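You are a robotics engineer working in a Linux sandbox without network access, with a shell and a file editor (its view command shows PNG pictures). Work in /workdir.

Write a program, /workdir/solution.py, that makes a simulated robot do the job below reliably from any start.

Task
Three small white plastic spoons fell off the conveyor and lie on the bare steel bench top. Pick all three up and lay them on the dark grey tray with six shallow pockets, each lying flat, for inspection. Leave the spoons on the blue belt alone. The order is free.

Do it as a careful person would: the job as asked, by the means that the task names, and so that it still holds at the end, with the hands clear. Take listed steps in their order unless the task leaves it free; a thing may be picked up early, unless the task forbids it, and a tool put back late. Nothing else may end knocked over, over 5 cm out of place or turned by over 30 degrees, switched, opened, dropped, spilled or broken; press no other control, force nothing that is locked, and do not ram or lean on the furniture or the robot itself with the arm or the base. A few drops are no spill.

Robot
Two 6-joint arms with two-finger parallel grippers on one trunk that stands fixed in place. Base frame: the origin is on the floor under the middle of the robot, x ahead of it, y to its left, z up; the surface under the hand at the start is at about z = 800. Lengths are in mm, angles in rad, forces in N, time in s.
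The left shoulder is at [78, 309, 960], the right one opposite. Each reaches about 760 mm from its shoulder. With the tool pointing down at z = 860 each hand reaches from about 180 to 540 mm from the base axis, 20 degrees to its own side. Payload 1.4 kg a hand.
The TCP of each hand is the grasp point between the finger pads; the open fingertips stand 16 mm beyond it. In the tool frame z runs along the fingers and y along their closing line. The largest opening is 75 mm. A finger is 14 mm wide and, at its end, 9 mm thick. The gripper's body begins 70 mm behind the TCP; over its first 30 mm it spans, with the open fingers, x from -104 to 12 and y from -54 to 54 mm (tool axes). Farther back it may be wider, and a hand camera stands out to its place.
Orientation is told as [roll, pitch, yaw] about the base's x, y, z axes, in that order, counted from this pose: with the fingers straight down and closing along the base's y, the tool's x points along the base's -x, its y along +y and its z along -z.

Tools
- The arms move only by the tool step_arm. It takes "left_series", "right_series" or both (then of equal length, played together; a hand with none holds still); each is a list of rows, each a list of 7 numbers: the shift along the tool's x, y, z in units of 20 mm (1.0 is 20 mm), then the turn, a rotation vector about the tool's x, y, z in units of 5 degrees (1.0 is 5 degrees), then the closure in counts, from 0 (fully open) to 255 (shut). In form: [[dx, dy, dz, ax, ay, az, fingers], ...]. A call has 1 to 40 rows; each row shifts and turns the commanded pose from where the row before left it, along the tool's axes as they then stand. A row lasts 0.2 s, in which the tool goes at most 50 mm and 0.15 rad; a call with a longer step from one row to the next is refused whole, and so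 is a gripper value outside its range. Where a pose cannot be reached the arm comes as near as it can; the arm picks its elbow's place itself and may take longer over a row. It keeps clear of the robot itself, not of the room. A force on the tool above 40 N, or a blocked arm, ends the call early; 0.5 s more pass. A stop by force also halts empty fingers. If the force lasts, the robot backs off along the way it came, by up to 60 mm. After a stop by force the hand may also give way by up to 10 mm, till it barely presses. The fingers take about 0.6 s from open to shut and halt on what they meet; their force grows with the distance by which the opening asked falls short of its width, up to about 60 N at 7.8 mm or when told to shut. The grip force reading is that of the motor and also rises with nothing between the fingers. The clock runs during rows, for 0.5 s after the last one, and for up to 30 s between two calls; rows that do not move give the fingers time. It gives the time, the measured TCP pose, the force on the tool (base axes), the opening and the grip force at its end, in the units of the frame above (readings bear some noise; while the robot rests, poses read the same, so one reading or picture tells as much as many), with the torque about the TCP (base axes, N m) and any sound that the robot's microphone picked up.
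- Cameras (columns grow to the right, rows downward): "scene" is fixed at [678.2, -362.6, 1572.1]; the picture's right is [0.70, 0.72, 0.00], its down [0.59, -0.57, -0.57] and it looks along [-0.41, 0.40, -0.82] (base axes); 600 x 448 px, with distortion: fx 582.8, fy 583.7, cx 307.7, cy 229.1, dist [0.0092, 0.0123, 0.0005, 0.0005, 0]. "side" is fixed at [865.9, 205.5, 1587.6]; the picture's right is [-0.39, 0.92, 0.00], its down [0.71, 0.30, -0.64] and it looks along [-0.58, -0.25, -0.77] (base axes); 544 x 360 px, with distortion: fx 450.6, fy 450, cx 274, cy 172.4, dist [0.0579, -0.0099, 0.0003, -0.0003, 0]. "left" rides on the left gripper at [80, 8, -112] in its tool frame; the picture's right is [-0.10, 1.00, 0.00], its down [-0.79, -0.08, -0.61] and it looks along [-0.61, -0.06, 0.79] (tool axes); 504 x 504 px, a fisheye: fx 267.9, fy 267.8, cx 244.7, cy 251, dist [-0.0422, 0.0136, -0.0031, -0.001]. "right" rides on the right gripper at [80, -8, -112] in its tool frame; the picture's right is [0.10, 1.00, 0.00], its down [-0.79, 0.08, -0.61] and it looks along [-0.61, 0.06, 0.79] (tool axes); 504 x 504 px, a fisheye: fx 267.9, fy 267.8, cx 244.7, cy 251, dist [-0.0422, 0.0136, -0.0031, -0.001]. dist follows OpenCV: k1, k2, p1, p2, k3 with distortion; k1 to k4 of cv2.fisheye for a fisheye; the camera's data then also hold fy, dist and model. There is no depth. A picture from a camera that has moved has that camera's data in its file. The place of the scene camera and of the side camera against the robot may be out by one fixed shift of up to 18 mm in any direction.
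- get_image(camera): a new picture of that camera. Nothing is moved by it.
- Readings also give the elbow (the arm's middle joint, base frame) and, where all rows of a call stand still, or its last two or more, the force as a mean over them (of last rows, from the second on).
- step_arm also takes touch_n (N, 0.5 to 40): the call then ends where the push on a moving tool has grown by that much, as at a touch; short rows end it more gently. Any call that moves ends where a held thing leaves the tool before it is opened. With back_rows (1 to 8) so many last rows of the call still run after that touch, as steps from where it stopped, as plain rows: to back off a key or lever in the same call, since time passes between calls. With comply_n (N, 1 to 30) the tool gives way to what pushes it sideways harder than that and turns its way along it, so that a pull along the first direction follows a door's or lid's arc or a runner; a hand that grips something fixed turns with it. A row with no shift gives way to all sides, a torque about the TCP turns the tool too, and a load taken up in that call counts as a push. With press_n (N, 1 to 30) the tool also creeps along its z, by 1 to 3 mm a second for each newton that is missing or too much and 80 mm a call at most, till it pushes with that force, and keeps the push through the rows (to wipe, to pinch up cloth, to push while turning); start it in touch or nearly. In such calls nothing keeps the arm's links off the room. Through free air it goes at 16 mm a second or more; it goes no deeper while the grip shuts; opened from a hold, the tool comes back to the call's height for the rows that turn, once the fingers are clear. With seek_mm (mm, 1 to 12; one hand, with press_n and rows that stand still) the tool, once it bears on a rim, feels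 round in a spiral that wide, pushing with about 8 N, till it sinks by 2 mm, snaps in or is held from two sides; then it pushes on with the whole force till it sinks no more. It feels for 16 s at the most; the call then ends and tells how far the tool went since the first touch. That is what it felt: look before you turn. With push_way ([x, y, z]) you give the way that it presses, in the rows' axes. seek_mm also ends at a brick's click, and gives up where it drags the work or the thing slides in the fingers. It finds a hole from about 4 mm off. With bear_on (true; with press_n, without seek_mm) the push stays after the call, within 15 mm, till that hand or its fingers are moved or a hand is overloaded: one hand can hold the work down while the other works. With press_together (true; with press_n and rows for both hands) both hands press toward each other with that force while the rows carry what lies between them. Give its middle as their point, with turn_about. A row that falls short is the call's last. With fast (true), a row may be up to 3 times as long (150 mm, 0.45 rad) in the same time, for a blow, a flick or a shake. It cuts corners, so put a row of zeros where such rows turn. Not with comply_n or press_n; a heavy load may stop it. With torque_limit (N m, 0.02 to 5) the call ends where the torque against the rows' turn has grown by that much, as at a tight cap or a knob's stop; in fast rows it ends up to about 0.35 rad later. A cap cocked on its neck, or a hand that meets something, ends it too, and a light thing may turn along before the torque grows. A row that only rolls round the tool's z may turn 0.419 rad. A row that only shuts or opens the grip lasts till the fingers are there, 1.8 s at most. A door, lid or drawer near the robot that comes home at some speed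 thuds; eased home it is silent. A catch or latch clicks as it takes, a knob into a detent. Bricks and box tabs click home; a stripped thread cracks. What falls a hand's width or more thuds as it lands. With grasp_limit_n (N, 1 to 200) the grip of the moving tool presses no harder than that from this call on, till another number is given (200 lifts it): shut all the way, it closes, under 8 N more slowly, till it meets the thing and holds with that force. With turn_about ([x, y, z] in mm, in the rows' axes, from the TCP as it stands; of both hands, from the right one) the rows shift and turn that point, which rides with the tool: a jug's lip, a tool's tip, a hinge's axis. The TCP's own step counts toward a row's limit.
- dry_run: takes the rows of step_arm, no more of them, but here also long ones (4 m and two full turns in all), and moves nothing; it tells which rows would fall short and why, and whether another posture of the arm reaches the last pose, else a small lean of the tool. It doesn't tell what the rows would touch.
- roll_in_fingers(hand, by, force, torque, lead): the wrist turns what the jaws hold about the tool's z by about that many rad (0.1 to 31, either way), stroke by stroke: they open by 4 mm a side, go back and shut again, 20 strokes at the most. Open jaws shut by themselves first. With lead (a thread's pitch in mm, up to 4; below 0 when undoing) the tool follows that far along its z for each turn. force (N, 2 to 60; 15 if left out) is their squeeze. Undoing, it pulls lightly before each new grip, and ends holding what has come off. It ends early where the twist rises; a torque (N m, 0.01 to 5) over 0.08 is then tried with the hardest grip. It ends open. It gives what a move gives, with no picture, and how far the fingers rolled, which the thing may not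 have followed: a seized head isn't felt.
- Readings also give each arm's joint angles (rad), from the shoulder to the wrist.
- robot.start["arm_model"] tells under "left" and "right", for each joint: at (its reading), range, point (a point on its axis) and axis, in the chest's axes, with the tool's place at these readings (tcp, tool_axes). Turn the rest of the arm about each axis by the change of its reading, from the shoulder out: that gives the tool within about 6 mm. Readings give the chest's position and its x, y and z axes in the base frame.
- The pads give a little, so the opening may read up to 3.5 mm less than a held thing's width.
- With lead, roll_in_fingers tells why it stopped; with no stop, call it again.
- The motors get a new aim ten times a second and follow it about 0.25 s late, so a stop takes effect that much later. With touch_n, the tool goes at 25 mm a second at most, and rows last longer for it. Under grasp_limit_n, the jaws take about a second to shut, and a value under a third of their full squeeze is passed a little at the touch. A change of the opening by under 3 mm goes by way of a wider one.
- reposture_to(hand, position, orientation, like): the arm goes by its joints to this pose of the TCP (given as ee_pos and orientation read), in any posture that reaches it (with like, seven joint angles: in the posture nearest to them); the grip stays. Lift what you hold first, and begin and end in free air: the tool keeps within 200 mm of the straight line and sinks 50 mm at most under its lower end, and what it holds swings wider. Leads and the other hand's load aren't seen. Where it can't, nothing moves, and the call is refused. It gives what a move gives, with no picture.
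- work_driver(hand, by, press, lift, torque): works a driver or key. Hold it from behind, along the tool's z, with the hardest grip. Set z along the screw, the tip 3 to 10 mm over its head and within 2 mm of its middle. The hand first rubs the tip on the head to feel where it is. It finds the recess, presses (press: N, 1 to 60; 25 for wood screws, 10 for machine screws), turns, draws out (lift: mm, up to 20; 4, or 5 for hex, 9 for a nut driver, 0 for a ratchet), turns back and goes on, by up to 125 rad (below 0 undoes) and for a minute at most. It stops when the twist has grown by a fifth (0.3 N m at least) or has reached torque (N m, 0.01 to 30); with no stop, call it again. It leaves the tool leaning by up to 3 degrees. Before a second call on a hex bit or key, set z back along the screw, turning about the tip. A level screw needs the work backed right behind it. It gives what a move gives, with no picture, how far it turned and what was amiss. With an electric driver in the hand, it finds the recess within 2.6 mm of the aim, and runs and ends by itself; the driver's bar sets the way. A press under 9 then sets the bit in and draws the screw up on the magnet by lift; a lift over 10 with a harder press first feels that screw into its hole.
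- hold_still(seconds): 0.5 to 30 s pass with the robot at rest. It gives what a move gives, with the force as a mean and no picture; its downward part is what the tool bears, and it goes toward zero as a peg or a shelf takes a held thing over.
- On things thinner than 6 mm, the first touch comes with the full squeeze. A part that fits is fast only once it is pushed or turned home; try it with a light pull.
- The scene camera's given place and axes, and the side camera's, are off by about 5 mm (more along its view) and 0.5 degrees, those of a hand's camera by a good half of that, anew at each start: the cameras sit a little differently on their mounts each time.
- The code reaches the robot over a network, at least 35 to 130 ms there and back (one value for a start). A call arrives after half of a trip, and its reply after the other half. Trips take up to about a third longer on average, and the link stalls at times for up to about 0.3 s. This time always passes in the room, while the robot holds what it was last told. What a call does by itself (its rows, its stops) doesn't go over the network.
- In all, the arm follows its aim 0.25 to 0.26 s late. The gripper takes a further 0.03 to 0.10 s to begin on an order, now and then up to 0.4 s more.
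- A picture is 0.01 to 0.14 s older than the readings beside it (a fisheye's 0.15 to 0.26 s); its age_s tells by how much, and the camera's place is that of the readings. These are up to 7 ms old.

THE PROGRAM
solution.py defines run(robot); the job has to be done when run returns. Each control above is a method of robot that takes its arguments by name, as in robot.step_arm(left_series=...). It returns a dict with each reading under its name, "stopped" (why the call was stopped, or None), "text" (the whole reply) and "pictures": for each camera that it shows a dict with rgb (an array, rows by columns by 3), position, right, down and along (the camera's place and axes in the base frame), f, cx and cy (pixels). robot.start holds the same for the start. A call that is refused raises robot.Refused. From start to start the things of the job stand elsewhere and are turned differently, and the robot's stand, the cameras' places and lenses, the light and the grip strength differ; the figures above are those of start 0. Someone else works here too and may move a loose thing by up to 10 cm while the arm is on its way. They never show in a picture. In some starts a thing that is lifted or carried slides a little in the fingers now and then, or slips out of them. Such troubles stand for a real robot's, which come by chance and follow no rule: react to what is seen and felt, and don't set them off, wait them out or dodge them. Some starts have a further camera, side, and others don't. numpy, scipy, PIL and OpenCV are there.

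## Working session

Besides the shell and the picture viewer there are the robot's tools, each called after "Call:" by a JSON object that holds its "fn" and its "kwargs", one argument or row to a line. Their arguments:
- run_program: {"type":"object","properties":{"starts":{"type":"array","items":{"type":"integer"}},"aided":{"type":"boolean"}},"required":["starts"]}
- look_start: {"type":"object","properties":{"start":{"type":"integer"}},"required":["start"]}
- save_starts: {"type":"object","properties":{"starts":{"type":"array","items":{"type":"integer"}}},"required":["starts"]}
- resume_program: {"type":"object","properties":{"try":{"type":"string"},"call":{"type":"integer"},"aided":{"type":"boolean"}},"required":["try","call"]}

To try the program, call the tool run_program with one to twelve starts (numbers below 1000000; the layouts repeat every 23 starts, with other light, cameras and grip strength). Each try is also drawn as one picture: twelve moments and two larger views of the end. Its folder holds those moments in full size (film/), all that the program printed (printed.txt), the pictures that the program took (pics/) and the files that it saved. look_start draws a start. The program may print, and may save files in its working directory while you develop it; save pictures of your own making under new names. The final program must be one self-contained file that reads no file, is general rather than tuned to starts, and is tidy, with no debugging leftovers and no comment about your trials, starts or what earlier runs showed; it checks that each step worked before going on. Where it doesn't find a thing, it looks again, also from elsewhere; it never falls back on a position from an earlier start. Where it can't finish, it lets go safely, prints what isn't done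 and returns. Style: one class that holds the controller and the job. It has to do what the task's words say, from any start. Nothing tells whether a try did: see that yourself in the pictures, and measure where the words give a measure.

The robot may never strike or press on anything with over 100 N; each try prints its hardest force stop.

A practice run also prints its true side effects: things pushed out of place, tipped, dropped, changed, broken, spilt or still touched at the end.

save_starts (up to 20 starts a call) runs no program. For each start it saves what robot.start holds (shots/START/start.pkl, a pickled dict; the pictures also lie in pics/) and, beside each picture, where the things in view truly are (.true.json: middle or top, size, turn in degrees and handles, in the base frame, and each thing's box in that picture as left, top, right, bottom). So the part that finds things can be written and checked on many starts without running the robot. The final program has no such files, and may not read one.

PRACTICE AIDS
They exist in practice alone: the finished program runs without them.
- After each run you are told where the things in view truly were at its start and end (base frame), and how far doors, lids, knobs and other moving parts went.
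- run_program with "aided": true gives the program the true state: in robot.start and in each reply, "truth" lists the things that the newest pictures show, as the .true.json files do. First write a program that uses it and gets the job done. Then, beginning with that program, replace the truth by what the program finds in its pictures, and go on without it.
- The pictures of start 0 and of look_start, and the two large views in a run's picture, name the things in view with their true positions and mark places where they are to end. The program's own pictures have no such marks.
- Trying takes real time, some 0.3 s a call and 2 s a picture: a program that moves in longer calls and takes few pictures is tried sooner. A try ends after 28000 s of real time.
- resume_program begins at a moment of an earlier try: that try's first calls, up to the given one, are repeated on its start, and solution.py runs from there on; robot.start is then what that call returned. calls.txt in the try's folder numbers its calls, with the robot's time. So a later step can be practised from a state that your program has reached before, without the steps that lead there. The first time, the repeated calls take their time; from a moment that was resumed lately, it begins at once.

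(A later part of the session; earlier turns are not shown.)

```bash
cd /workdir && sed -n 1,340p src/d_job.py
```

```text
# ---------------------------------------------------------------- the job

class SpoonJob:
    """Finds the tray and the spoons with the hand cameras, and moves the spoons one at a time."""

    def __init__(self, robot):
        self.robot, self.reading = robot, robot.start
        self.arms = {hand: SimpleNamespace(
            chain=arm_chain(robot.start, hand),
            errors=np.zeros(9),       # six joint offsets and a shift, learnt from views of the tray
            mount=np.eye(4),          # the camera's true place on the hand against its given one,
            shifts=[],                # and the single measurements of it
            direction=np.zeros(6),    # the way each joint moved last
            opening=OPENING, span=2 * BOWL[1], parked=False) for hand in HANDS}
        self.sightings = []           # views in which the tray was measured
        self.conveyor = UNSEEN_CONVEYOR
        self.cups = np.zeros((0, 4))
        self.tray = None              # pose of the middle of the tray's top
        self.loose = []               # spoons on the bench
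        self.laid = []                # spoons on the tray
        self.checked = False          # whether that list tells how the tray stands now
        self.bumps = 0
        self.nudges = 0
        self.drag = 0.0               # how far the nudges have moved the tray

    # ------------------------------------------------------------ where the hands are

    def joints(self, hand):
        return np.array(self.reading[f"{hand}_joint angles"])[self.arms[hand].chain.used]

    def read_pose(self, hand):
        rotation = Rotation.from_euler("xyz", self.reading[f"{hand}_orientation"]).as_matrix()
        return pose(rotation @ TOOL_DOWN, self.reading[f"{hand}_ee_pos"])

    def correction(self, hand, joints):
        """Takes a pose as it is read at these joint angles to where it truly is."""
        chain, errors = self.arms[hand].chain, self.arms[hand].errors
        return pose(position=errors[6:]) @ forward(chain, joints + errors[:6])[0] @ inverse(forward(chain, joints)[0])

    def tool(self, hand):
        return self.correction(hand, self.joints(hand)) @ self.read_pose(hand)

    def joints_for(self, hand, tool):
        """The joint readings at which the tool truly has this pose, and whether it is in easy reach."""
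        arm = self.arms[hand]
        joints, miss = solve_arm(arm.chain, pose(position=-arm.errors[6:]) @ tool)
        joints = joints - arm.errors[:6]
        spare = np.minimum(joints - arm.chain.limits[:, 0], arm.chain.limits[:, 1] - joints)
        return joints, miss < 1 and spare.min() > 0.1 and spare[ELBOW] > 0.18 and joints[ELBOW] > 0.45

    def width(self, hand):
        return self.reading[f"{hand}_grip_width"]

    def holding(self, hand):
        arm = self.arms[hand]
        return arm.opening == 0 and -5 < self.width(hand) - arm.span < 3

    def bumped(self, hand):
        """Whether the last move ran into something with more than the fingertips."""
        hard_stop = any(word in (self.reading["stopped"] or "") for word in ("its limit", "blocked"))
        return hard_stop or np.linalg.norm(self.reading[f"{hand}_ft_torque"]) > BUMP_TORQUE

    # ------------------------------------------------------------ moving

    def play(self, hand, rows, **limits):
        """Play rows with the fingers as they were last told; True unless the call was stopped."""
        closure = round(255 * (1 - self.arms[hand].opening / FULL_OPENING))
        for first in range(0, len(rows), 40):
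            series = [row + [closure] for row in rows[first:first + 40]]
            self.reading = self.robot.step_arm(**{f"{hand}_series": series}, **limits)
            self.bumps += self.bumped(hand)
            if self.reading["stopped"] or self.bumped(hand):
                return False
        return True

    def set_fingers(self, hand, opening):
        self.arms[hand].opening = opening
        for _ in range(4):
            before = self.width(hand)
            self.play(hand, [STILL] * 3, grasp_limit_n=GRIP_FORCE)
            if abs(self.width(hand) - opening) < 1.5 or abs(self.width(hand) - before) < 0.5:
                break

    def pinch(self, hand):
        """Shut the fingers while they bear on the bench, so that they cannot ride up over sloping sides."""
        self.play(hand, [STILL] * 6, press_n=PINCH_FORCE)
        self.arms[hand].opening = 0
        self.play(hand, [STILL] * 14, press_n=PINCH_FORCE, grasp_limit_n=GRIP_FORCE)

    def drive(self, hand, change, pace=30.0, **limits):
        """Change the joint angles along a straight path of the tool, allowing for the joints' friction."""
        arm, joints = self.arms[hand], self.joints(hand)
        direction = np.where(abs(change) > 0.0015, np.sign(change), arm.direction)
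        first = forward(arm.chain, joints + FRICTION * arm.direction)[0]
        last = forward(arm.chain, joints + change + FRICTION * direction)[0]
        done = self.play(hand, rows_along(path_between(first, last, pace)), **limits)
        arm.direction, arm.parked = direction * done, False
        return done

    def go(self, hand, tool, pace=30.0, **limits):
        """Move straight to a pose; False if something holds the hand up or it loses its load."""
        for _ in range(6):
            before = self.tool(hand)
            done = self.drive(hand, self.joints_for(hand, tool)[0] - self.joints(hand), pace, **limits)
            if self.bumped(hand):
                return False
            if np.linalg.norm(difference(tool, self.tool(hand))[:3]) < 8:
                return True
            if not done and (not limits or np.linalg.norm(difference(before, self.tool(hand))[:3]) < 2):
                return False     # a guarded move that still gets on was only stopped by friction
        return False

    def trim(self, hand, error):
        """Take out a small pose error without the shoulder, which sticks too much for that."""
        slope = forward(self.arms[hand].chain, self.joints(hand))[1] * POSE_WEIGHTS[:, None]
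        slope[:, SHOULDER] = 0
        change = np.linalg.solve(slope.T @ slope + 20 * np.eye(6), slope.T @ (error * POSE_WEIGHTS))
        return self.drive(hand, change, pace=6.0)

    def settle(self, hand, tool, tolerance):
        """Come down gently to a pose near the work and stand within tolerance of it."""
        if np.linalg.norm(difference(tool, self.tool(hand))[:3]) > 10:
            if not self.go(hand, raised(tool, 6), pace=5.0, touch_n=GUARD_FORCE):
                return False
        for _ in range(6):
            error = difference(tool, self.tool(hand))
            if np.linalg.norm(error[:3] * (1, 1, 0.7)) < tolerance and abs(error[5]) < 0.03:
                break
            if not self.trim(hand, error):
                return False
        return True

    def rise(self, hand, z):
        """Lift the TCP straight up to z, if it is lower."""
        tool = self.tool(hand)
        if tool[2, 3] < z - 6:
            self.go(hand, raised(tool, z - tool[2, 3]), pace=15.0)

    def route(self, hand, tool):
        """The stops on the way to a pose, drawn back as far as it takes to get round the conveyor."""
        ends = self.tool(hand), tool
        least = min(CLEARANCE, *(hand_clearance(self.conveyor, end) for end in ends)) - 3
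        for limit in np.arange(max(end[0, 3] for end in ends), MIDDLE[1] - 30, -30):
            stops = [pose(position=(min(limit - end[0, 3], 0), 0, 0)) @ end for end in ends]
            if all(hand_clearance(self.conveyor, place) > least for place in path_between(*stops, 15)):
                return [stop for stop, end in zip(stops, ends) if gap(stop, end) > 1] + [tool]
        return [tool]

    def travel(self, hand, tool, height=LOOK_HEIGHT):
        """Go to a pose with the fingertips at least height over the bench, the other hand out of the way."""
        loaded = self.holding(hand)
        self.park(OTHER[hand])
        self.rise(hand, BENCH_Z + TIP + height)
        return all(self.holding(hand) == loaded and self.go(hand, stop) for stop in self.route(hand, tool))

    def park(self, hand):
        if not self.arms[hand].parked:
            self.rise(hand, BENCH_Z + TIP + 80)
            self.go(hand, pose(TOOL_DOWN, np.array(PARK) * (1, SIDE[hand], 1)), pace=40.0)
            self.arms[hand].parked = True

    def touch_down(self, hand, tool):
        """Lower the fingers in short steps till they rest on something; gives how far over the pose that is."""
        heights = []
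        for _ in range(20):
            error = difference(tool, self.tool(hand))
            heights.append(-error[2])
            if heights[-1] < -9 or (len(heights) > 2 and heights[-3] - heights[-1] < 0.7):
                break
            error[2] = -max(1.5, min(4.0, heights[-1] - 2))
            self.trim(hand, error)
        self.trim(hand, np.array([0, 0, 0.5, 0, 0, 0]))
        return heights[-1]

    # ------------------------------------------------------------ looking

    def look(self, hand):
        """A picture from a hand at rest.  The first ones also tell where the camera sits against the fingers."""
        for _ in range(6):
            before = self.read_pose(hand)
            self.reading = self.robot.hold_still(seconds=0.5)
            if np.linalg.norm(difference(before, self.read_pose(hand)) * POSE_WEIGHTS) < 0.6:
                break
        arm, view = self.arms[hand], make_view(self.robot.get_image(camera=hand)["pictures"][hand])
        view.hand, view.joints, view.given = hand, self.joints(hand), view.pose
        tool = inverse(view.given) @ self.read_pose(hand)
        if len(arm.shifts) < 7 and arm.opening == OPENING:
            fitted = fit_fingers(view, tool, self.width(hand))
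            if fitted is not None:
                arm.shifts.append((tool - fitted)[:3, 3])
                arm.mount = pose(position=np.median(arm.shifts, 0))
        hide_gripper(view, inverse(arm.mount) @ tool, self.width(hand))
        return self.located(view)

    def located(self, view):
        view.pose = self.correction(view.hand, view.joints) @ view.given @ self.arms[view.hand].mount
        return view

    def measure_tray(self, view, search=True):
        """Fit the tray where it was, or else wherever it is in the view, and learn from it."""
        fit = self.tray is not None and fit_tray(view, self.tray)
        if not fit and search:
            fit = find_tray(view, SEARCH_AREA)
        if not fit:
            return False
        view.tray = fit
        if fit.quality > 0.8 and fit.edges > 100:
            self.sightings.append(view)
            self.calibrate()
        seen = self.located(view).pose @ fit.frame
        yaw = heading(seen)
        if self.tray is not None:
            yaw = heading(self.tray) + wrap(yaw - heading(self.tray), math.pi)
        self.tray = flat_pose(*seen[:3, 3], yaw)
        return True

    def calibrate(self):
        """Find the arms' errors from the tray being level, of known height, and mostly where it was before."""
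        spread = np.tile(ARM_ERRORS, 2)
        for outlier in (30, 15, 8, 4, 3, 3):
            errors = np.concatenate([self.arms[hand].errors for hand in HANDS])
            terms, earlier = [], []
            for view in self.sightings:
                arm, column = self.arms[view.hand], 9 * HANDS.index(view.hand)
                tool, jacobian = forward(arm.chain, view.joints + arm.errors[:6])
                tray = self.located(view).pose @ view.tray.frame
                slope = np.zeros((6, 18))
                slope[:, column:column + 6] = jacobian
                slope[:3, column:column + 6] += np.cross(jacobian[3:].T, tray[:3, 3] - tool[:3, 3]).T
                slope[:3, column + 6:column + 9] = np.eye(3)
                state = np.r_[tray[:3, 3] - (0, 0, TRAY_Z), -tray[1, 2], tray[0, 2], heading(tray)]
                far = max(np.linalg.norm(view.tray.frame[:3, 3]) / 220, 1)
                noise = np.array([1.5, 1.5, far, 0.006, 0.006, 0.01]) * far
                terms.append((state[2:5] / noise[2:5], slope[2:5] / noise[2:5, None]))
                for other_state, other_slope, other_noise in earlier[-3:]:
                    change, both = state - other_state, 1.5 * np.hypot(noise, other_noise)
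                    change[5] = wrap(change[5], math.pi)
                    terms.append(((change / both)[[0, 1, 5]], ((slope - other_slope) / both[:, None])[[0, 1, 5]]))
                earlier.append((state, slope, noise))
            normal, gradient = np.diag(spread ** -2), errors / spread ** 2
            for miss, slope in terms:
                weight = 1 / (1 + miss @ miss / outlier ** 2) ** 2
                normal, gradient = normal + weight * slope.T @ slope, gradient + weight * slope.T @ miss
            for hand, values in zip(HANDS, np.split(errors - np.linalg.solve(normal, gradient), 2)):
                self.arms[hand].errors = values

    def view_of(self, hand, point, distance, swing=0.0):
        """A picture that shows a point from this distance, clear of the fingers; None if out of reach."""
        base = self.arms[hand].chain.points[0]
        yaw = math.atan2(point[1] - base[1], point[0] - base[0]) + swing * SIDE[hand]
        sight = np.array([80.0, 0, -112]) + distance * np.array([-0.17, 0, 0.985])
        for lean in np.radians([0, 10, 20, 30, 40]):
            rotation = turn((0, 0, yaw)) @ turn((0, -lean, 0)) @ TOOL_DOWN
            tool = pose(rotation, (point[0], point[1], BENCH_Z) - rotation @ sight)
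            if self.joints_for(hand, tool)[1] and hand_clearance(self.conveyor, tool) > CLEARANCE:
                self.travel(hand, tool, 80)
                return self.look(hand)
        return None

    def note_spoons(self, view, centre, radius):
        """Bring the list of loose spoons up to date round a point."""
        area = [(max(low, at - radius), min(high, at + radius)) for (low, high), at in zip(SEARCH_AREA, centre)]
        for spoon in self.loose:
            near = np.linalg.norm(spoon.pose[:3, 3] - view.pose[:3, 3]) < 240
            if near and within(area, spoon.pose) and in_sight(view, apply(spoon.pose, SPOON_OUTLINE)):
                spoon.score = 0.0
        for found in find_spoons(view, area, BENCH_Z + RIM_HEIGHT):
            spoon = next((spoon for spoon in self.loose if gap(spoon.pose, found.pose) < 24), None)
            if spoon is None:
                self.loose.append(SimpleNamespace(tries=0, **vars(found)))
            elif found.score > spoon.score - 0.05:
                spoon.pose, spoon.flipped, spoon.score = found.pose, found.flipped, max(found.score, spoon.score)
        self.loose = [spoon for spoon in self.loose if spoon.score > 0 and self.on_bench(spoon.pose)]

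    def forget(self, spoon):
        self.loose = [other for other in self.loose if other is not spoon]

    def look_round(self, hand, point, distance=280):
        """Search the bench round a point, with this hand or else with the other."""
        view = self.view_of(hand, point, distance) or self.view_of(OTHER[hand], point, distance)
        if view:
            self.note_spoons(view, point, 0.6 * distance)

    def off_tray(self, place):
        """How far a place lies outside the tray's edge."""
        if self.tray is None:
            return math.inf
        return (abs((inverse(self.tray) @ place)[:2, 3]) - np.array(TRAY_SIZE) / 2).max()

    def on_tray(self, place):
        return self.off_tray(place) < TRAY_MARGIN

    def on_bench(self, place):
        return within(SEARCH_AREA, place) and clearance(self.conveyor[:1], place[:3, 3]) > 0 and not self.on_tray(place)

    def survey(self, swing):
        """Look over the bench and what stands on it with both hands."""
        views, points = [], []
        for hand in HANDS:
            for x, y in SURVEY_POINTS:
                view = self.view_of(hand, (x, y * SIDE[hand]), 270, swing)
                if view:
                    self.measure_tray(view)
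                    views.append(view)
                    points.append((x, y * SIDE[hand]))
            for turned in (swing + 0.8, swing - 0.5):
                view = self.tray is not None and self.view_of(hand, self.tray[:2, 3], 230, turned)
                if view:
                    self.measure_tray(view)
        if views:
            conveyor = find_conveyor([self.located(view) for view in views])
            self.conveyor, self.cups = self.conveyor if conveyor is None else conveyor, find_cups(views)
        for view, point in zip(views, points):
            self.note_spoons(view, point, 190)

    def inspect_tray(self, hand):
        """See what lies on the tray: over which pockets, and whether flat in one.  False without a full view."""
        for looker, swing in ((hand, 0.0), (hand, 0.0), (hand, 0.6), (OTHER[hand], 0.0)):
            view = self.tray is not None and self.view_of(looker, self.tray[:2, 3], 240, swing)
            if view and self.measure_tray(view) and in_sight(view, apply(self.tray, 0.85 * TRAY_OUTLINE)):
                break
        else:
            return False
        self.loose, self.laid = [spoon for spoon in self.loose if self.on_bench(spoon.pose)], []
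        area = [(at - 100, at + 100) for at in self.tray[:2, 3]]
        for spoon in find_spoons(view, area, self.tray[2, 3] - 0.5, spacing=16):
            shade = np.median(sample(view.grey, pixels(view, apply(spoon.pose, SPOON_OUTLINE[:3] / 2))))
            pale = shade > (view.tray.dark + view.tray.bright) / 2
            if pale and spoon.score > CLOSE_SCORE and self.on_tray(spoon.pose):
                outline = apply(inverse(self.tray) @ spoon.pose, SPOON_OUTLINE)
                beyond = (abs(outline[:, None, :2] - POCKETS) - np.array(POCKET_SIZE) / 2).max(2)
                straight = abs(wrap(heading(spoon.pose) - heading(self.tray), math.pi)) < SEATED_TURN
                spoon.pockets, spoon.seated = np.flatnonzero(beyond.min(0) < 0), straight and beyond.max(0).min() < 1.2
                self.laid.append(spoon)
        sure = [spoon for spoon in self.laid if spoon.seated or spoon.score > SURE_SCORE]
        if len(sure) + sum(spoon.score > SURE_SCORE for spoon in self.loose) >= SPOONS:
            self.laid = sure     # a faint find counts only while a spoon is missing
        return True
```

```bash
cd /workdir && sed -n 341,700p src/d_job.py; cat src/z_dev.py; cat harness_drop2.py; cat ed.py
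```

```text
    # ------------------------------------------------------------ planning

    def pocket(self, index):
        """Pose of the middle of a pocket, at the height of the rim of a spoon that lies on the ribs."""
        return self.tray @ flat_pose(*POCKETS[index], RIM_HEIGHT, 0)

    def free_pockets(self, but=None):
        """The pockets that no spoon, other than the one named, lies in or over."""
        taken = {index for spoon in self.laid if spoon is not but for index in spoon.pockets}
        return [index for index in range(len(POCKETS)) if index not in taken]

    def strain(self, hand, place, lean):
        """How awkward it is for a hand to work at a place with this lean; infinite if it cannot."""
        tool = tool_over(place, lean)
        clear = hand_clearance(self.conveyor, tool) - 3 * min(self.bumps, 4)
        if clear < LEAST_CLEARANCE:
            return math.inf
        for height in (0, LOOK_HEIGHT):
            joints, reached = self.joints_for(hand, tool_over(place, lean, height))
            if not reached:
                return math.inf
        risk = CLEARANCE - min(CLEARANCE, clear, hand_clearance(self.cups, tool))
        folded = max(joints[ELBOW] - 2.5, 0)
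        across_chest = max(joints[SWING] + joints[SHOULDER] - 1.95, 0)
        return 2 * folded + 6 * across_chest + 0.15 * joints[WRIST_ROLL] ** 2 + 0.008 * risk ** 2

    def best_pocket(self, hand, lean):
        """The easiest free pocket for a hand, as (strain, pocket, turn of the hand against the tray)."""
        options = []
        for index, turned in itertools.product(self.free_pockets(), (0, math.pi)):
            hides_tray = POCKETS[index, 0] * math.cos(turned) < 0
            strain = self.strain(hand, self.pocket(index) @ flat_pose(0, 0, 0, turned), lean)
            options.append((strain + 0.15 * hides_tray, index, turned))
        return min(options, default=(math.inf, None, 0))

    def crowded(self, spoon, place):
        """Whether a spoon leans on the tray, or a finger that comes down at this place would land on something."""
        feet = [place @ flat_pose(x, side * (OPENING / 2 + y), 0, 0)
                for x, y, side in itertools.product((-8, 8), (0, 9), (-1, 1))]
        on_spoon = any(np.linalg.norm((inverse(other.pose) @ foot)[:2, 3] / (BOWL[0] + 6, BOWL[1] + 2)) < 1
                       for other in self.loose if other is not spoon for foot in feet)
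        leaning = any(self.off_tray(spoon.pose @ pose(position=point)) < -3 for point in SPOON_OUTLINE)
        return on_spoon or leaning or any(self.off_tray(foot) < 1.5 for foot in feet)

    def grips(self, spoon, pockets):
        """The ways to take a spoon, best first.  One that is taken out of reach of the pockets is relayed."""
        by_stub = spoon.flipped or spoon.tries % 3 == 2     # upside down, a bowl has no side to hold by
        if spoon.flipped and spoon.tries < 2 and off_middle(spoon.pose) > 25:
            return []      # a pinched stub may shoot away, so that is done where there is room all round
        grips = []
        for along, skew, span, extra in STUB_GRIPS if by_stub else BOWL_GRIPS:
            if grips and not spoon.tries and grips[0].cost < extra:
                break
            for hand, turned in itertools.product(HANDS, (skew, skew + math.pi)):
                offset = flat_pose(along, 0, 0, turned)
                if self.crowded(spoon, spoon.pose @ offset):
                    continue
                cost, lean = min((3 * lean + min(pockets[hand, lean], RELAY_COST)
                                  + self.strain(hand, spoon.pose @ offset, lean), lean) for lean in LEANS)
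                hides_bowl = by_stub and turned == 0
                if cost < math.inf:
                    grips.append(SimpleNamespace(
                        cost=cost + extra + 2 * hides_bowl, spoon=spoon, hand=hand, lean=lean, offset=offset,
                        span=span, by_stub=by_stub, relay=pockets[hand, lean] > RELAY_COST))
            grips.sort(key=lambda grip: grip.cost)
        return grips

    def plan(self, spoons):
        """A grip on that one of the spoons which leaves the least choice; None if there is none."""
        pockets = {(hand, lean): self.best_pocket(hand, lean)[0] for hand in HANDS for lean in LEANS}
        options = (self.grips(spoon, pockets) for spoon in spoons)
        choices = [grips[grips[0].spoon.tries // 2 % len(grips)] for grips in options if grips]
        return max(choices, key=lambda grip: min(grip.cost, 2.5) - 3 * grip.spoon.tries, default=None)

    def room(self, place, spoon):
        """How much bare bench a spoon would have round it at a place."""
        others = [gap(place, other.pose) - BOWL[0] for other in self.loose if other is not spoon]
        return min(others + [self.off_tray(place), clearance(np.vstack([self.conveyor, self.cups]), place[:3, 3])])

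    def free_spot(self, grip):
        """A clear place in the middle of the bench, or else where the held spoon came from."""
        for y, x in itertools.product(sorted(range(-200, 201, 40), key=abs), MIDDLE):
            place = flat_pose(x, y, BENCH_Z + RIM_HEIGHT, 0)
            if self.room(place, grip.spoon) > 50 and self.strain(grip.hand, place, grip.lean) < 2:
                return place
        return grip.spoon.pose @ grip.offset

    # ------------------------------------------------------------ picking and laying

    def find_again(self, hand, spoon, reach):
        """Measure a spoon that lies just under the fingers; False if it is not there."""
        found = match_spoon(self.look(hand), spoon.pose, spoon.flipped, reach, reach / 25)
        if found.score > SPOON_SCORE:
            spoon.pose = found.pose
        return found.score > SPOON_SCORE

    def approach(self, grip):
        """Bring the open hand over a spoon; False if a spoon on the bench no longer lies as it did."""
        hand, spoon, planned, flipped = grip.hand, grip.spoon, grip.spoon.pose, grip.spoon.flipped
        if self.arms[hand].opening != OPENING:
            self.set_fingers(hand, OPENING)
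        if not self.travel(hand, tool_for(grip, LOOK_HEIGHT)):
            return False
        if not self.on_tray(planned):
            spoon.score = 0.0      # only this picture counts
            self.note_spoons(self.look(hand), planned[:2, 3], 50)
        turned = wrap(heading(spoon.pose) - heading(planned))
        return spoon.score > CLOSE_SCORE and spoon.flipped == flipped and abs(turned) < 0.4

    def hover(self, grip, height):
        """Line the open fingers up just over a spoon, going by the pictures; False if that does not work."""
        for _ in range(4):
            if not (self.settle(grip.hand, tool_for(grip, height), 1.5) and self.find_again(grip.hand, grip.spoon, 9)):
                break
            if gap(tool_for(grip, height), self.tool(grip.hand)) < 3.5:
                return True
        return False

    def straddle(self, grip):
        """Set the open fingers down on either side of a spoon."""
        hand, spoon = grip.hand, grip.spoon
        for _ in range(3):
            if not self.hover(grip, AIM_HEIGHT):
                break
            # The touch tells the bench's height better than the joints do.
            spoon.pose = raised(spoon.pose, self.touch_down(hand, tool_for(grip, 0)))
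            if abs(spoon.pose[2, 3] - BENCH_Z - RIM_HEIGHT) > 9 or not self.find_again(hand, spoon, 7):
                break
            if gap(tool_for(grip, 0), self.tool(hand)) < 3.5:
                return True
        return False

    def pick(self, grip):
        """Take a spoon; gives its pose in the tool's axes, or None."""
        hand, spoon = grip.hand, grip.spoon
        spoon.tries += 1
        if not (self.approach(grip) and self.straddle(grip)):
            return None
        if grip.by_stub:
            self.pinch(hand)
        self.set_fingers(hand, 0)
        self.arms[hand].span = grip.span
        if not self.holding(hand):
            self.set_fingers(hand, OPENING)
            return None
        self.forget(spoon)
        tool = self.tool(hand)
        centred = apply(tool, (inverse(tool) @ spoon.pose)[:3, 3] * (1, 0, 1))
        return inverse(tool) @ flat_pose(*centred, heading(tool) + math.pi * (grip.offset[0, 0] < 0))

    def put_down(self, hand, place, lean):
        """Set the held spoon down on the bench and let go."""
        if self.travel(hand, tool_over(place, lean, CARRY_HEIGHT), CARRY_HEIGHT) and self.holding(hand):
            if self.settle(hand, tool_over(place, lean, AIM_HEIGHT), 2.0):
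                self.touch_down(hand, tool_over(place, lean))
        self.set_fingers(hand, self.arms[hand].span + 12)

    def lay(self, grip, held):
        """Carry the held spoon to a free pocket and let it go just over the ribs; False if that did not work."""
        hand, chosen_at, low = grip.hand, None, False

        def aim(height):
            place = self.pocket(index) @ flat_pose(0, 0, height, turned + math.pi * (held[0, 0] > 0))
            return place @ flat_pose(STUB / 2, 0, 0, 0)

        for slack in np.linspace(1, 2, 10):     # a stiff arm may never stand quite right
            if chosen_at is None or gap(chosen_at, self.tray) > 10:
                strain, index, turned = self.best_pocket(hand, grip.lean)
                if strain == math.inf:
                    return False
                chosen_at, low = self.tray, False
                moved = self.travel(hand, aim(CARRY_HEIGHT - TRAY_HEIGHT) @ inverse(held), CARRY_HEIGHT)
            else:
                moved, low = self.settle(hand, aim(RELEASE_HEIGHT) @ inverse(held), 0.9), True
            view = self.look(hand)
            if not self.holding(hand):
                return False
            found = match_spoon(view, self.tool(hand) @ held, grip.spoon.flipped, 10, 0.3)
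            if found.score > SURE_SCORE:
                held = inverse(self.tool(hand)) @ found.pose
            if not self.measure_tray(view):
                view, chosen_at = self.view_of(hand, self.tray[:2, 3], 260), None
                if not (view and self.measure_tray(view)):
                    return False
                continue
            miss = inverse(aim(RELEASE_HEIGHT)) @ self.tool(hand) @ held
            if low and (abs(np.r_[miss[:3, 3], heading(miss)]) < slack * RELEASE_TOLERANCE).all():
                self.set_fingers(hand, OPENING)
                return True
            if not moved:
                chosen_at = None
        return False

    def transfer(self, grip):
        """Move one spoon on its way, and look at what has come of it."""
        hand, held = grip.hand, self.pick(grip)
        if held is None:
            self.look_round(hand, grip.spoon.pose[:2, 3])
            return
        if grip.relay or not self.lay(grip, held):
            if self.holding(hand):
                self.put_down(hand, self.free_spot(grip), grip.lean)
            point = self.tool(hand)[:2, 3]
            self.rise(hand, BENCH_Z + TIP + LOOK_HEIGHT)
            self.set_fingers(hand, OPENING)
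            self.look_round(hand, point)
        self.checked = self.inspect_tray(hand)

    # ------------------------------------------------------------ putting right what has fallen badly

    def slide_grip(self, spoon, goal, steer):
        """The easiest way to set the fingertips on a spoon and slide it to a goal; None if there is none."""
        best, least = None, math.inf
        for (lean, turned), hand in itertools.product(STEER_STANCES if steer else SLIDE_STANCES, HANDS):
            offset, cost = flat_pose(-STUB / 2 * steer, 0, 0, turned), 6 * lean
            for place in path_between(spoon.pose @ offset, goal @ offset, 50):
                if cost < least:
                    cost = max(cost, 6 * lean + self.strain(hand, place, lean))
            if cost < least:
                best, least = SimpleNamespace(spoon=spoon, hand=hand, lean=lean, offset=offset), cost
        return best

    def slide(self, spoon, goal, steer=False):
        """Slide a spoon toward a goal under the fingertips, which can steer it too; gives the hand to look with."""
        grip, step = self.slide_grip(spoon, goal, steer), inverse(spoon.pose) @ goal
        hand = grip.hand if grip else nearer_hand(spoon.pose)
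        if grip and self.approach(grip) and self.hover(grip, AIM_HEIGHT + RIM_HEIGHT):
            self.set_fingers(hand, STEER_OPENING if steer else SLIDE_OPENING)
            self.touch_down(hand, tool_for(grip, RIM_HEIGHT))
            target = spoon.pose @ step @ inverse(spoon.pose) @ self.tool(hand)
            press = dict(press_n=SLIDE_FORCE, push_way=(-target[2, :3]).tolist())     # straight down
            for _ in range(3):
                target[2, 3] = self.tool(hand)[2, 3]
                change = self.joints_for(hand, target)[0] - self.joints(hand)
                if not self.drive(hand, change, pace=4.0, **press) or gap(target, self.tool(hand)) < 2:
                    break
        return hand

    def slide_clear(self, spoon):
        """Slide a spoon that cannot be taken where it lies to an open place toward the middle of the bench."""
        def merit(goal):
            way = [self.room(place, spoon) for place in path_between(spoon.pose, goal, 10)]
            safe = off_middle(goal) < off_middle(spoon.pose) + 5 and min(way) > min(way[0] - 2, 35)
            return safe, min(way[-1], 40) - 0.1 * gap(goal, spoon.pose) - 0.3 * off_middle(goal)

        spoon.tries += 1
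        self.look_round(nearer_hand(spoon.pose), spoon.pose[:2, 3], 225)
        if spoon.score > SURE_SCORE:
            goal = max((pose(position=(far * math.cos(angle), far * math.sin(angle), 0)) @ spoon.pose
                        for far in (20, 35, 50, 75, 100) for angle in np.arange(24) * math.pi / 12), key=merit)
            hand = self.slide(spoon, goal)
            self.look_round(hand, (spoon.pose + goal)[:2, 3] / 2, 225)
            self.checked = self.inspect_tray(hand)

    def seat(self, spoon):
        """Nudge a spoon that lies askew on the tray toward a free pocket, unless that puts the tray at risk."""
        def effort(goal):
            return gap(goal, spoon.pose) + 40 * abs(wrap(heading(goal) - heading(spoon.pose)))

        self.nudges += 1
        spoon.pose, before = raised(spoon.pose, 4), self.tray
        edge = self.conveyor[0, 0] - EDGE_TO_PLATE
        goals = [self.pocket(index) @ flat_pose(0, 0, 0, turned) @ flat_pose(STUB / 2, 0, 0, 0)
                 for index in self.free_pockets(but=spoon) for turned in (0, math.pi)]
        for goal in sorted(goals, key=effort):
            way = (goal - spoon.pose)[:3, 3]
            step = way * NUDGE_LENGTH / max(np.linalg.norm(way), NUDGE_LENGTH)
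            supported = min(spoon.pose[0, 3], self.tray[0, 3] - 10) + min(step[0], 0) > edge + 20
            if supported and self.drag + np.linalg.norm(step) < MOST_DRAG:
                self.checked = self.inspect_tray(self.slide(spoon, pose(position=step - way) @ goal, steer=True))
                self.drag += np.linalg.norm(apply(self.tray - before, TRAY_OUTLINE), axis=1).max()
                return

    # ------------------------------------------------------------ the whole job

    def work(self):
        surveys = 0
        for _ in range(ROUNDS):
            askew = [spoon for spoon in self.laid if not spoon.seated and self.nudges < NUDGES]
            ranked = sorted(self.loose, key=lambda spoon: 0.03 * spoon.tries - spoon.score)
            likely = [spoon for spoon in ranked[:max(SPOONS - len(self.laid), 0)]
                      if spoon.score > SURE_SCORE - 0.02 * (surveys - 1) and spoon.tries < 3 + 2 * surveys]
            clue = max((spoon for spoon in self.loose if not spoon.tries), key=lambda spoon: spoon.score, default=None)
            if self.checked and askew:
                self.seat(askew[0])
            elif self.checked and len(self.laid) >= SPOONS:
                return
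            elif self.checked and likely:
                grip = self.plan(likely)
                if grip:
                    self.transfer(grip)
                else:
                    self.slide_clear(likely[0])
            elif self.checked and clue:
                clue.tries += 1
                self.look_round(nearer_hand(clue.pose), clue.pose[:2, 3], 225)
            elif surveys < len(SURVEY_TURNS):
                self.survey(SURVEY_TURNS[surveys])
                self.checked = self.inspect_tray(HANDS[-1])
                surveys += 1
            else:
                return

    def run(self):
        try:
            self.work()
        except self.robot.Refused as refusal:
            print(f"The robot refused a move: {refusal}")
        for hand in HANDS:
            if self.holding(hand):
                self.touch_down(hand, raised(self.tool(hand), BENCH_Z + TIP - self.tool(hand)[2, 3]))
                self.set_fingers(hand, self.arms[hand].span + 12)
            self.park(hand)
        seated = sum(spoon.seated for spoon in self.laid)
        if not self.checked:
            print("Not done: the tray could not be " + ("found." if self.tray is None else "checked."))
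        elif seated >= SPOONS:
            print("Done: all three spoons lie flat in pockets of the tray.")
        else:
            print(f"Not done: {len(self.laid)} of {SPOONS} spoons lie on the tray, {seated} of them flat in a pocket.")


def run(robot):
    SpoonJob(robot).run()


# ======== development tail: logging only
import pickle, time, functools
np.set_printoptions(precision=2, suppress=True, linewidth=200)
_LOG = []
_JOB = []
class _Proxy:
    def __init__(s, r): s._r = r; s.start = r.start; s.Refused = r.Refused; s.n = 0; _LOG.append(('start', r.start))
    def __getattr__(s, name):
        f = getattr(s._r, name)
        def g(**k):
            o = f(**k); s.n += 1
            _LOG.append((name, {a: b for a, b in o.items() if a != 'text'}))
            if o.get('stopped'): print('   STOP', s.n, o['stopped'][:150])
            if 'sound' in o.get('text', '') or 'thud' in o.get('text', ''): print('   SOUND', s.n, [l for l in o['text'].split('\n') if 'sound' in l or 'thud' in l])
            return o
        return g
def _p(m): return '(%.1f %.1f %.1f %.0f)' % (*m[:3, 3], math.degrees(heading(m)))
def _wrap(name, show):
    if not hasattr(SpoonJob, name): return
    f = getattr(SpoonJob, name)
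    def g(self, *a, **k):
        n = self.robot.n; t = time.process_time()
        o = f(self, *a, **k)
        try: txt = show(self, o, *a, **k)
        except Exception as e: txt = 'ERR %r' % e
        if txt: print('[%d-%d t%.0f cpu%.1f] %s %s' % (n, self.robot.n, self.reading['clock'], time.process_time() - t, name, txt))
        return o
    setattr(SpoonJob, name, g)
def _loose(j): return ' '.join('%s%.2f/%d%s' % (_p(s.pose), s.score, s.tries, 'F' * s.flipped) for s in j.loose)
def _laid(j): return ' '.join('%s%s%s%s' % (s.pockets, _p(inverse(j.tray) @ s.pose) if not s.seated else '', 'F' * s.flipped, '' if s.seated else 'ASKEW%.2f' % s.score) for s in j.laid)
def _err(j, h, tool): e = difference(tool, j.tool(h)); return '%s %s deg' % (e[:3].round(1), np.degrees(e[3:]).round(1))
_wrap('measure_tray', lambda j, o, v, *a, **k: '%s %s' % (v.hand, 'q%.2f n%d d%.0f %s tilt %s' % (v.tray.quality, v.tray.edges, np.linalg.norm(v.tray.frame[:3, 3]), _p(j.tray), np.degrees((v.pose @ v.tray.frame)[:2, 2]).round(1)) if o else 'none'))
_wrap('survey', lambda j, o, *a: '%s %s ' % (j.conveyor[0, :2], j.cups[:, :3].round().tolist()) + _loose(j) + ''.join('\n     %s %s %s mount %s' % (h, np.degrees(j.arms[h].errors[:6]).round(1), j.arms[h].errors[6:].round(1), j.arms[h].mount[:3, 3].round(1)) for h in HANDS))
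_wrap('note_spoons', lambda j, o, *a, **k: _loose(j))
_wrap('inspect_tray', lambda j, o, *a: '%s laid %s | %s' % (o, _laid(j), _loose(j)))
_wrap('plan', lambda j, o, *a: o and '%s %s turned %.0f lean %.0f cost %.2f%s' % (o.hand, _p(o.spoon.pose), math.degrees(heading(o.offset)), math.degrees(o.lean), o.cost, ' RELAY' * bool(o.relay) + ' STUB' * bool(o.by_stub)) or 'none')
_wrap('go', lambda j, o, h, t, *a, **k: '' if o else 'FAILED %s %s %s' % (h, _p(t), _err(j, h, t)))
_wrap('settle', lambda j, o, h, t, *a, **k: _err(j, h, t) + ' F %s' % j.reading[h + '_ft_force'])
_wrap('touch_down', lambda j, o, h, t, *a, **k: 'h %.1f ' % o + _err(j, h, t) + ' F %s' % j.reading[h + '_ft_force'])
_wrap('set_fingers', lambda j, o, h, w: '%s %s -> %s f %s at %s' % (h, w, j.reading[h + '_grip_width'], j.reading[h + '_grasp_force'], _p(j.tool(h))))
_wrap('pick', lambda j, o, *a: 'none' if o is None else str(o if isinstance(o, bool) else o[:3, 3].round(1)))
_wrap('slide_grip', lambda j, o, *a: o and '%s heading %.0f lean %.0f clear %.0f' % (o.hand, math.degrees(heading(o.spoon.pose @ o.offset)), math.degrees(o.lean), hand_clearance(j.conveyor, tool_for(o, 0))) or 'none')
_wrap('route', lambda j, o, *a: len(o) > 1 and 'ROUTE ' + ' '.join(map(_p, (j.tool(a[0]), *o))))
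_wrap('slide', lambda j, o, s, g, **k: '%s %s -> %s' % (o, _p(s.pose), _p(g)))
_wrap('bumped', lambda j, o, h: o and 'BUMP %s %s' % (j.reading[h + '_ft_force'], j.reading[h + '_ft_torque']))
_wrap('drive', lambda j, o, h, *a, **k: 'press_n' in k and 'PRESS %s at %s F %s' % (o, _p(j.tool(h)), j.reading[h + '_ft_force']))
_wrap('seat', lambda j, o, *a: 'drag %.1f nudges %d' % (j.drag, j.nudges))
_wrap('lay', lambda j, o, *a: str(o))
_match = match_spoon
def match_spoon(view, guess, *a, **k):
    o = _match(view, guess, *a, **k)
    if len(a) > 2: print('     match %.2f %s moved %s' % (o.score, _p(o.pose), _p(inverse(guess) @ o.pose)))
    return o
_look = SpoonJob.look
def _look2(self, hand, *a, **k):
    v = _look(self, hand, *a, **k); _LOG.append(('view', dict(n=self.robot.n, hand=hand, pose=v.pose, tool=self.tool(hand), tray=self.tray, mount=self.arms[hand].mount))); return v
SpoonJob.look = _look2
_drive = SpoonJob.drive
def _drive2(self, hand, change, *a, **k):
    arm = self.arms[hand]; q = self.joints(hand); d = arm.direction.copy(); t0 = self.tool(hand)
    o = _drive(self, hand, change, *a, **k)
    _LOG.append(('drive', dict(n=self.robot.n, hand=hand, q=q, change=change, before=d, after=arm.direction.copy(), got=self.joints(hand) - q, done=o, k=k, a=a, t0=t0, t1=self.tool(hand), holding=self.holding(hand)))); return o
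SpoonJob.drive = _drive2
_run = run
def run(robot):
    import io, contextlib, traceback
    out = io.StringIO()
    try:
        with contextlib.redirect_stdout(out): _run(_Proxy(robot))
    finally:
        pickle.dump(_LOG, open('log.pkl', 'wb')); open('trace.txt', 'w').write(out.getvalue()); print(out.getvalue().strip().split('\n')[-1])


# ======== practice harness: the first few lays let the spoon fall on or near the tray instead
_lay = SpoonJob.lay
def _lay2(j, grip, held):
    if not hasattr(j, 'rng'): j.rng = np.random.default_rng(int(abs(j.robot.start['right_ee_pos'][0] * 1000 + j.robot.start['left_ft_force'][1] * 100))); j.drops = 0; j.nl = 0
    j.nl += 1
    if j.drops >= 3 or j.nl % 2 == 0 and j.nl > 2: return _lay(j, grip, held)
    rng = j.rng; hand = grip.hand; j.drops += 1
    for _ in range(300):
        q = rng.uniform(-1, 1, 2) * np.array(TRAY_SIZE) / 2
        if rng.random() < _EDGE:
            ax = rng.integers(2); q[ax] = rng.choice([-1, 1]) * (TRAY_SIZE[ax] / 2 + rng.uniform(-6, 14))
        p = apply(j.tray, (*q, 0))
        place = flat_pose(p[0], p[1], BENCH_Z + RIM_HEIGHT, rng.uniform(-1.5, 1.5))
        if j.strain(hand, place, grip.lean) < 1.5 and p[0] > j.tray[0, 3] - 30: break
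    j.travel(hand, tool_over(place, grip.lean, rng.uniform(*_HEIGHT)), 35)
    if not j.holding(hand): return False
    j.set_fingers(hand, OPENING)
    j.nudges = 0
    print('DROPPED at tray coords', q)
    return False
_EDGE, _HEIGHT = 0.25, (20, 35)
SpoonJob.lay = _lay2
class Ed:
    def __init__(s,p): s.p=p; s.s=open(p).read()
    def rep(s,a,b,cnt=1):
        assert s.s.count(a)==cnt,(s.s.count(a),a); s.s=s.s.replace(a,b); s.save()
    def between(s,a,b,new):
        i=s.s.index(a); j=s.s.index(b,i); s.s=s.s[:i]+new+s.s[j:]; s.save()
    def save(s): open(s.p,'w').write(s.s)
A,B,C,D,Z=(Ed('src/'+n) for n in ('a_head.py','b_tray.py','c_spoon.py','d_job.py','z_dev.py'))
```

```bash
cd /workdir && cp -r src src_v6 && cat tr3.sh tr2.sh show.py t58.py; ./tr3.sh 035_start17 | cut -c1-260 | head -90
```

```text
#!/bin/bash
for r in "$@"; do echo == $r; grep -E 'DROPPED|\] plan|\] slide |seat|\] pick none|lay |inspect|SOUND|STOP|BUMP|survey' runs/$r/trace.txt | sed -E 's/ cpu[0-9.]+//; s/ 805.5//g; s/ -0.5 / /g; s/tilt.*//; s/\([0-9. -]+\)0.3[0-9]\/[0-9]F? ?//g; s/; the commanded.*//; s/\.[0-9]([ )])/\1/g; s/ t[0-9]+\]/]/; s/inspect_tray True//' | cut -c1-${W:-140}; done
#!/bin/bash
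# trace of one run between two call numbers
sed -E 's/ cpu[0-9.]+//; s/ 805.5//g; s/; the commanded pose.*//' runs/$1/trace.txt | awk -v a=$2 -v b=$3 '{ if (match($0,/^\[[0-9]+-[0-9]+/)) { split(substr($0,2,RLENGTH-1),p,"-"); cur=p[2]+0 } if (cur>=a && cur<=b) print }' | grep -v ${X:-note_spoons} | cut -c1-${W:-150}
exec(open('dev.py').read())
ims=[];cache={}
for a in sys.argv[1:]:
    r,ns=a.split(':'); V=logviews(glob.glob('runs/'+r)[0])
    for n in ns.split(','):
        k=min(V,key=lambda k:abs(k-int(n))); im=V[k].rgb[:400].copy(); cv2.putText(im,f'{r} {k}',(4,14),0,.5,(255,255,0)); ims.append(im)
sheet(ims,min(3,len(ims)),'v/a.png')
exec(open('dev.py').read())
L=pickle.load(open('runs/'+sys.argv[1]+'/log.pkl','rb')); name=sys.argv[2]; last=None; n=0
for t,o in L:
    if t=='drive': d=o
    if 'truth' in o:
        c=[x for x in o['truth'] if x['name']==name]
        if c and c[0]['centre']!=last:
            last=c[0]['centre']; print(o.get('clock'),t,last)
    if t=='drive' and len(sys.argv)>3 and int(sys.argv[3])<=o['n']<=int(sys.argv[4]): print(o['n'],o['hand'],o['t0'][:3,3].round(),o['t1'][:3,3].round(),round(math.degrees(heading(o['t1']))))
== 035_start17
[0-41] survey [ 540. -168.] [[472.0, -473.0, 42.0], [440.0, 297.0, 42.0]] (342 141 110)0.70/0 (262 -303 97)0.73/0 (278 -178 -98)0.68/0 
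[41-45]  laid  | (342 141 110)0.70/0 (262 -303 97)0.73/0 (278 -178 -98)0.68/0 
[45-45] plan right (262 -303 97) turned 180 lean 0 cost 0.24
[45-55] pick none
[59-59] plan left (342 141 110) turned 180 lean 0 cost 0.17
DROPPED at tray coords [ 24.31 -49.02]
[89-92]  laid  | (264 -304 97)0.75/1 (279 -180 -98)0.68/0 (341 -274 101)0.68/0 (393 -26 -162)0.51/0
[92-92] plan right (341 -274 101) turned 180 lean 0 cost 0.27
DROPPED at tray coords [ -3.71 -39.54]
[121-124]  laid  | (264 -304 97)0.75/1 (279 -180 -98)0.68/0 (393 -26 -162)0.51/0
[124-124] plan right (279 -180 -98) turned 180 lean 0 cost 0.13
   STOP 145 stopped in row 7 (right hand): the held thing left the tool
[151-154]  laid  | (264 -304 97)0.75/1 (393 -26 -162)0.51/0 (258 -127 -96)0.75/0
[154-154] plan right (258 -127 -96) turned 180 lean 0 cost 0.09
[171-180] lay True
[180-184]  laid [5] | (264 -304 97)0.75/1 (393 -26 -162)0.51/0 
[184-184] plan right (264 -304 97) turned 180 lean 0 cost 0.24
[184-188] pick none
[193-193] plan none
[196-215] slide right (390 -20 171) -> (428 -21 -172)
[220-227]  laid [5] [0](-21 -37 59)FASKEW0.70 | (424 -39 -114)0.76/0
[227-243] slide right (371 -68 814 128) -> (372 -77 816 69)
[243-248]  laid [5] [0](-23 -37 57)FASKEW0.75 | (424 -39 -114)0.76/0
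[227-248] seat drag 1 nudges 1
[248-266] slide right (371 -71 814 128) -> (371 -76 816 70)
[266-275]  laid [5] [0](-34 -34 23)ASKEW0.59 | (424 -39 -114)0.76/0
[248-275] seat drag 3 nudges 2
[275-299] slide right (361 -79 814 97) -> (372 -77 816 70)
[299-304]  laid [5] [0](-33 -39 22)FASKEW0.77 | (424 -39 -114)0.76/0
[275-304] seat drag 4 nudges 3
[304-322] slide right (369 -79 814 94) -> (372 -76 816 70)
[322-330]  laid [0]F [5] | (424 -39 -114)0.76/0
[304-330] seat drag 6 nudges 4
[330-330] plan none
[333-352] slide right (423 -40 -114) -> (443 -72 -113)
[359-362]  laid [4] | (453 -59 -94)0.78/0 (392 -108 71)0.75/0F
[362-362] plan none
[365-387] slide right (451 -58 -95) -> (453 -94 -94)
[395-398]  laid [5] [0]F | (446 -103 -91)0.75/0
[398-398] plan none
[402-422] slide right (446 -105 -93) -> (446 -139 -92)
[427-430]  laid [5] [0]F | (446 -138 -92)0.77/0
[430-430] plan right (446 -138 -92) turned 180 lean 0 cost 1.36
[449-464] lay True
[464-468]  laid [4] [0]F [5] | 
```

```bash
cd /workdir && python t58.py 035_start17 'sample tray'; python t58.py 035_start11 'sample tray'; ls runs | tail -20
```

```text
0.0 start [323.0, -30.0, 805.0]
371.6 step_arm [343.0, -32.0, 805.0]
372.8 step_arm [352.0, -33.0, 805.0]
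374.6 step_arm [353.0, -34.0, 805.0]
418.3 step_arm [354.0, -34.0, 805.0]
449.9 step_arm [353.0, -34.0, 805.0]
484.6 step_arm [354.0, -34.0, 805.0]
559.8 step_arm [370.0, -55.0, 805.0]
561.0 step_arm [371.0, -57.0, 805.0]
561.9 step_arm [373.0, -63.0, 805.0]
0.0 start [398.0, 6.0, 805.0]
161.6 step_arm [398.0, 4.0, 805.0]
162.9 step_arm [399.0, 3.0, 805.0]
164.1 step_arm [403.0, 0.0, 805.0]
367.3 step_arm [418.0, -25.0, 805.0]
480.6 step_arm [419.0, -25.0, 805.0]
031_start43
032_start0
032_start43
033_start0
033_start1
033_start2
033_start3
033_start4
033_start5
034_start10
034_start4
034_start6
034_start7
034_start8
034_start9
035_start11
035_start17
035_start6
035_start7
035_start8
```

```bash
cd /workdir && python show.py 035_start17:92,193,200,204,220,223 && ./tr2.sh 035_start17 190 228; ./tr2.sh 035_start17 328 362
```

```text
[193-193 t326] plan none
[196-196 t340] slide_grip right heading 68 lean 0 clear 57
[199-205 t360] settle [0.2 1.1 0.9] [ 0.1 -0.1  0. ] deg F [-5.1, -3.8, -0.1]
     match 0.44 (390.9 -20.6 171) moved (-2.2 0.0 0.0 -7)
[207-208 t365] set_fingers right 8.0 -> 9.2 f 0.1 at (390.3 -21.8 835.8 58)
[208-213 t369] touch_down h 6.9 [ 0.9 -1.  -6.5] [-1.1  1.3 -0.1] deg F [-5.3, -5.6, 1.1]
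[213-214 t372] drive PRESS True at (413.8 -27.6 827.0 51) F [-2.0, -0.3, 5.5]
[214-215 t373] drive PRESS True at (422.7 -29.4 827.0 51) F [-9.6, -4.9, 4.2]
[196-215 t373] slide right (390.9 -20.6 171) -> (428.7 -21.1 -172)
[223-223 t388] measure_tray right q0.99 n270 d232 (345.6 -34.2 811.6 70) tilt [-0.1  0.1]
[227-227 t394] measure_tray right q0.99 n285 d229 (347.4 -35.1 811.1 69) tilt [-0.1  0. ]
[220-227 t394] inspect_tray True laid [5] [0](-21.8 -37.8 -0.5 59)FASKEW0.70 | (500.6 419.4 -38)0.31/0 (180.0 -15.7 166)0.34/0 (177.5 -185.5 145)0.33/
[227-227 t394] slide_grip right heading 38 lean 0 clear 47
[227-228 t400] set_fingers right 40.0 -> 40.1 f 0.1 at (360.0 -21.5 929.9 43)
[330-330 t523] measure_tray right q0.99 n300 d231 (347.6 -35.0 810.7 69) tilt [ 0. -0.]
[322-330 t523] inspect_tray True laid [0]F [5] | (500.6 419.4 -38)0.31/0 (180.0 -15.7 166)0.34/0 (177.5 -185.5 145)0.33/0F (424.3 -39.6 -114)0.76/0
[304-330 t523] seat drag 6.7 nudges 4
[330-330 t523] plan none
[333-333 t530] slide_grip right heading 97 lean 0 clear 49
[333-334 t539] set_fingers right 40.0 -> 39.6 f 0.2 at (442.1 -23.7 917.1 36)
[337-339 t547] settle [-0.5 -0.2  0.4] [-0.2  0.1 -0.2] deg F [0.5, -0.6, 1.8]
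     match 0.81 (423.0 -40.8 -114) moved (0.5 -0.7 0.0 -1)
[341-343 t553] set_fingers right 8.0 -> 9.7 f 0.1 at (423.2 -40.8 832.3 97)
[343-349 t557] touch_down h 5.7 [-0.3  0.5 -5.8] [-0.8  0.9  0. ] deg F [-4.2, -3.5, 3.7]
[349-350 t560] drive PRESS True at (440.7 -65.4 827.6 96) F [3.4, 5.4, 3.5]
[350-351 t561] drive PRESS True at (441.4 -67.5 827.0 96) F [-3.0, 1.2, 4.5]
[351-352 t562] drive PRESS True at (443.6 -74.9 827.1 96) F [-3.6, -0.4, 4.8]
[333-352 t562] slide right (423.0 -40.8 -114) -> (443.4 -72.7 -113)
[362-362 t580] measure_tray right q0.71 n166 d220 (330.7 -47.7 810.6 67) tilt [-0.1 -0.2]
[359-362 t580] inspect_tray True laid [4] | (500.6 419.4 -38)0.31/0 (180.0 -15.7 166)0.34/0 (177.5 -185.5 145)0.33/0F (421.6 -41.0 -108)0.34/1 (453.1 
[362-362 t580] plan none
```

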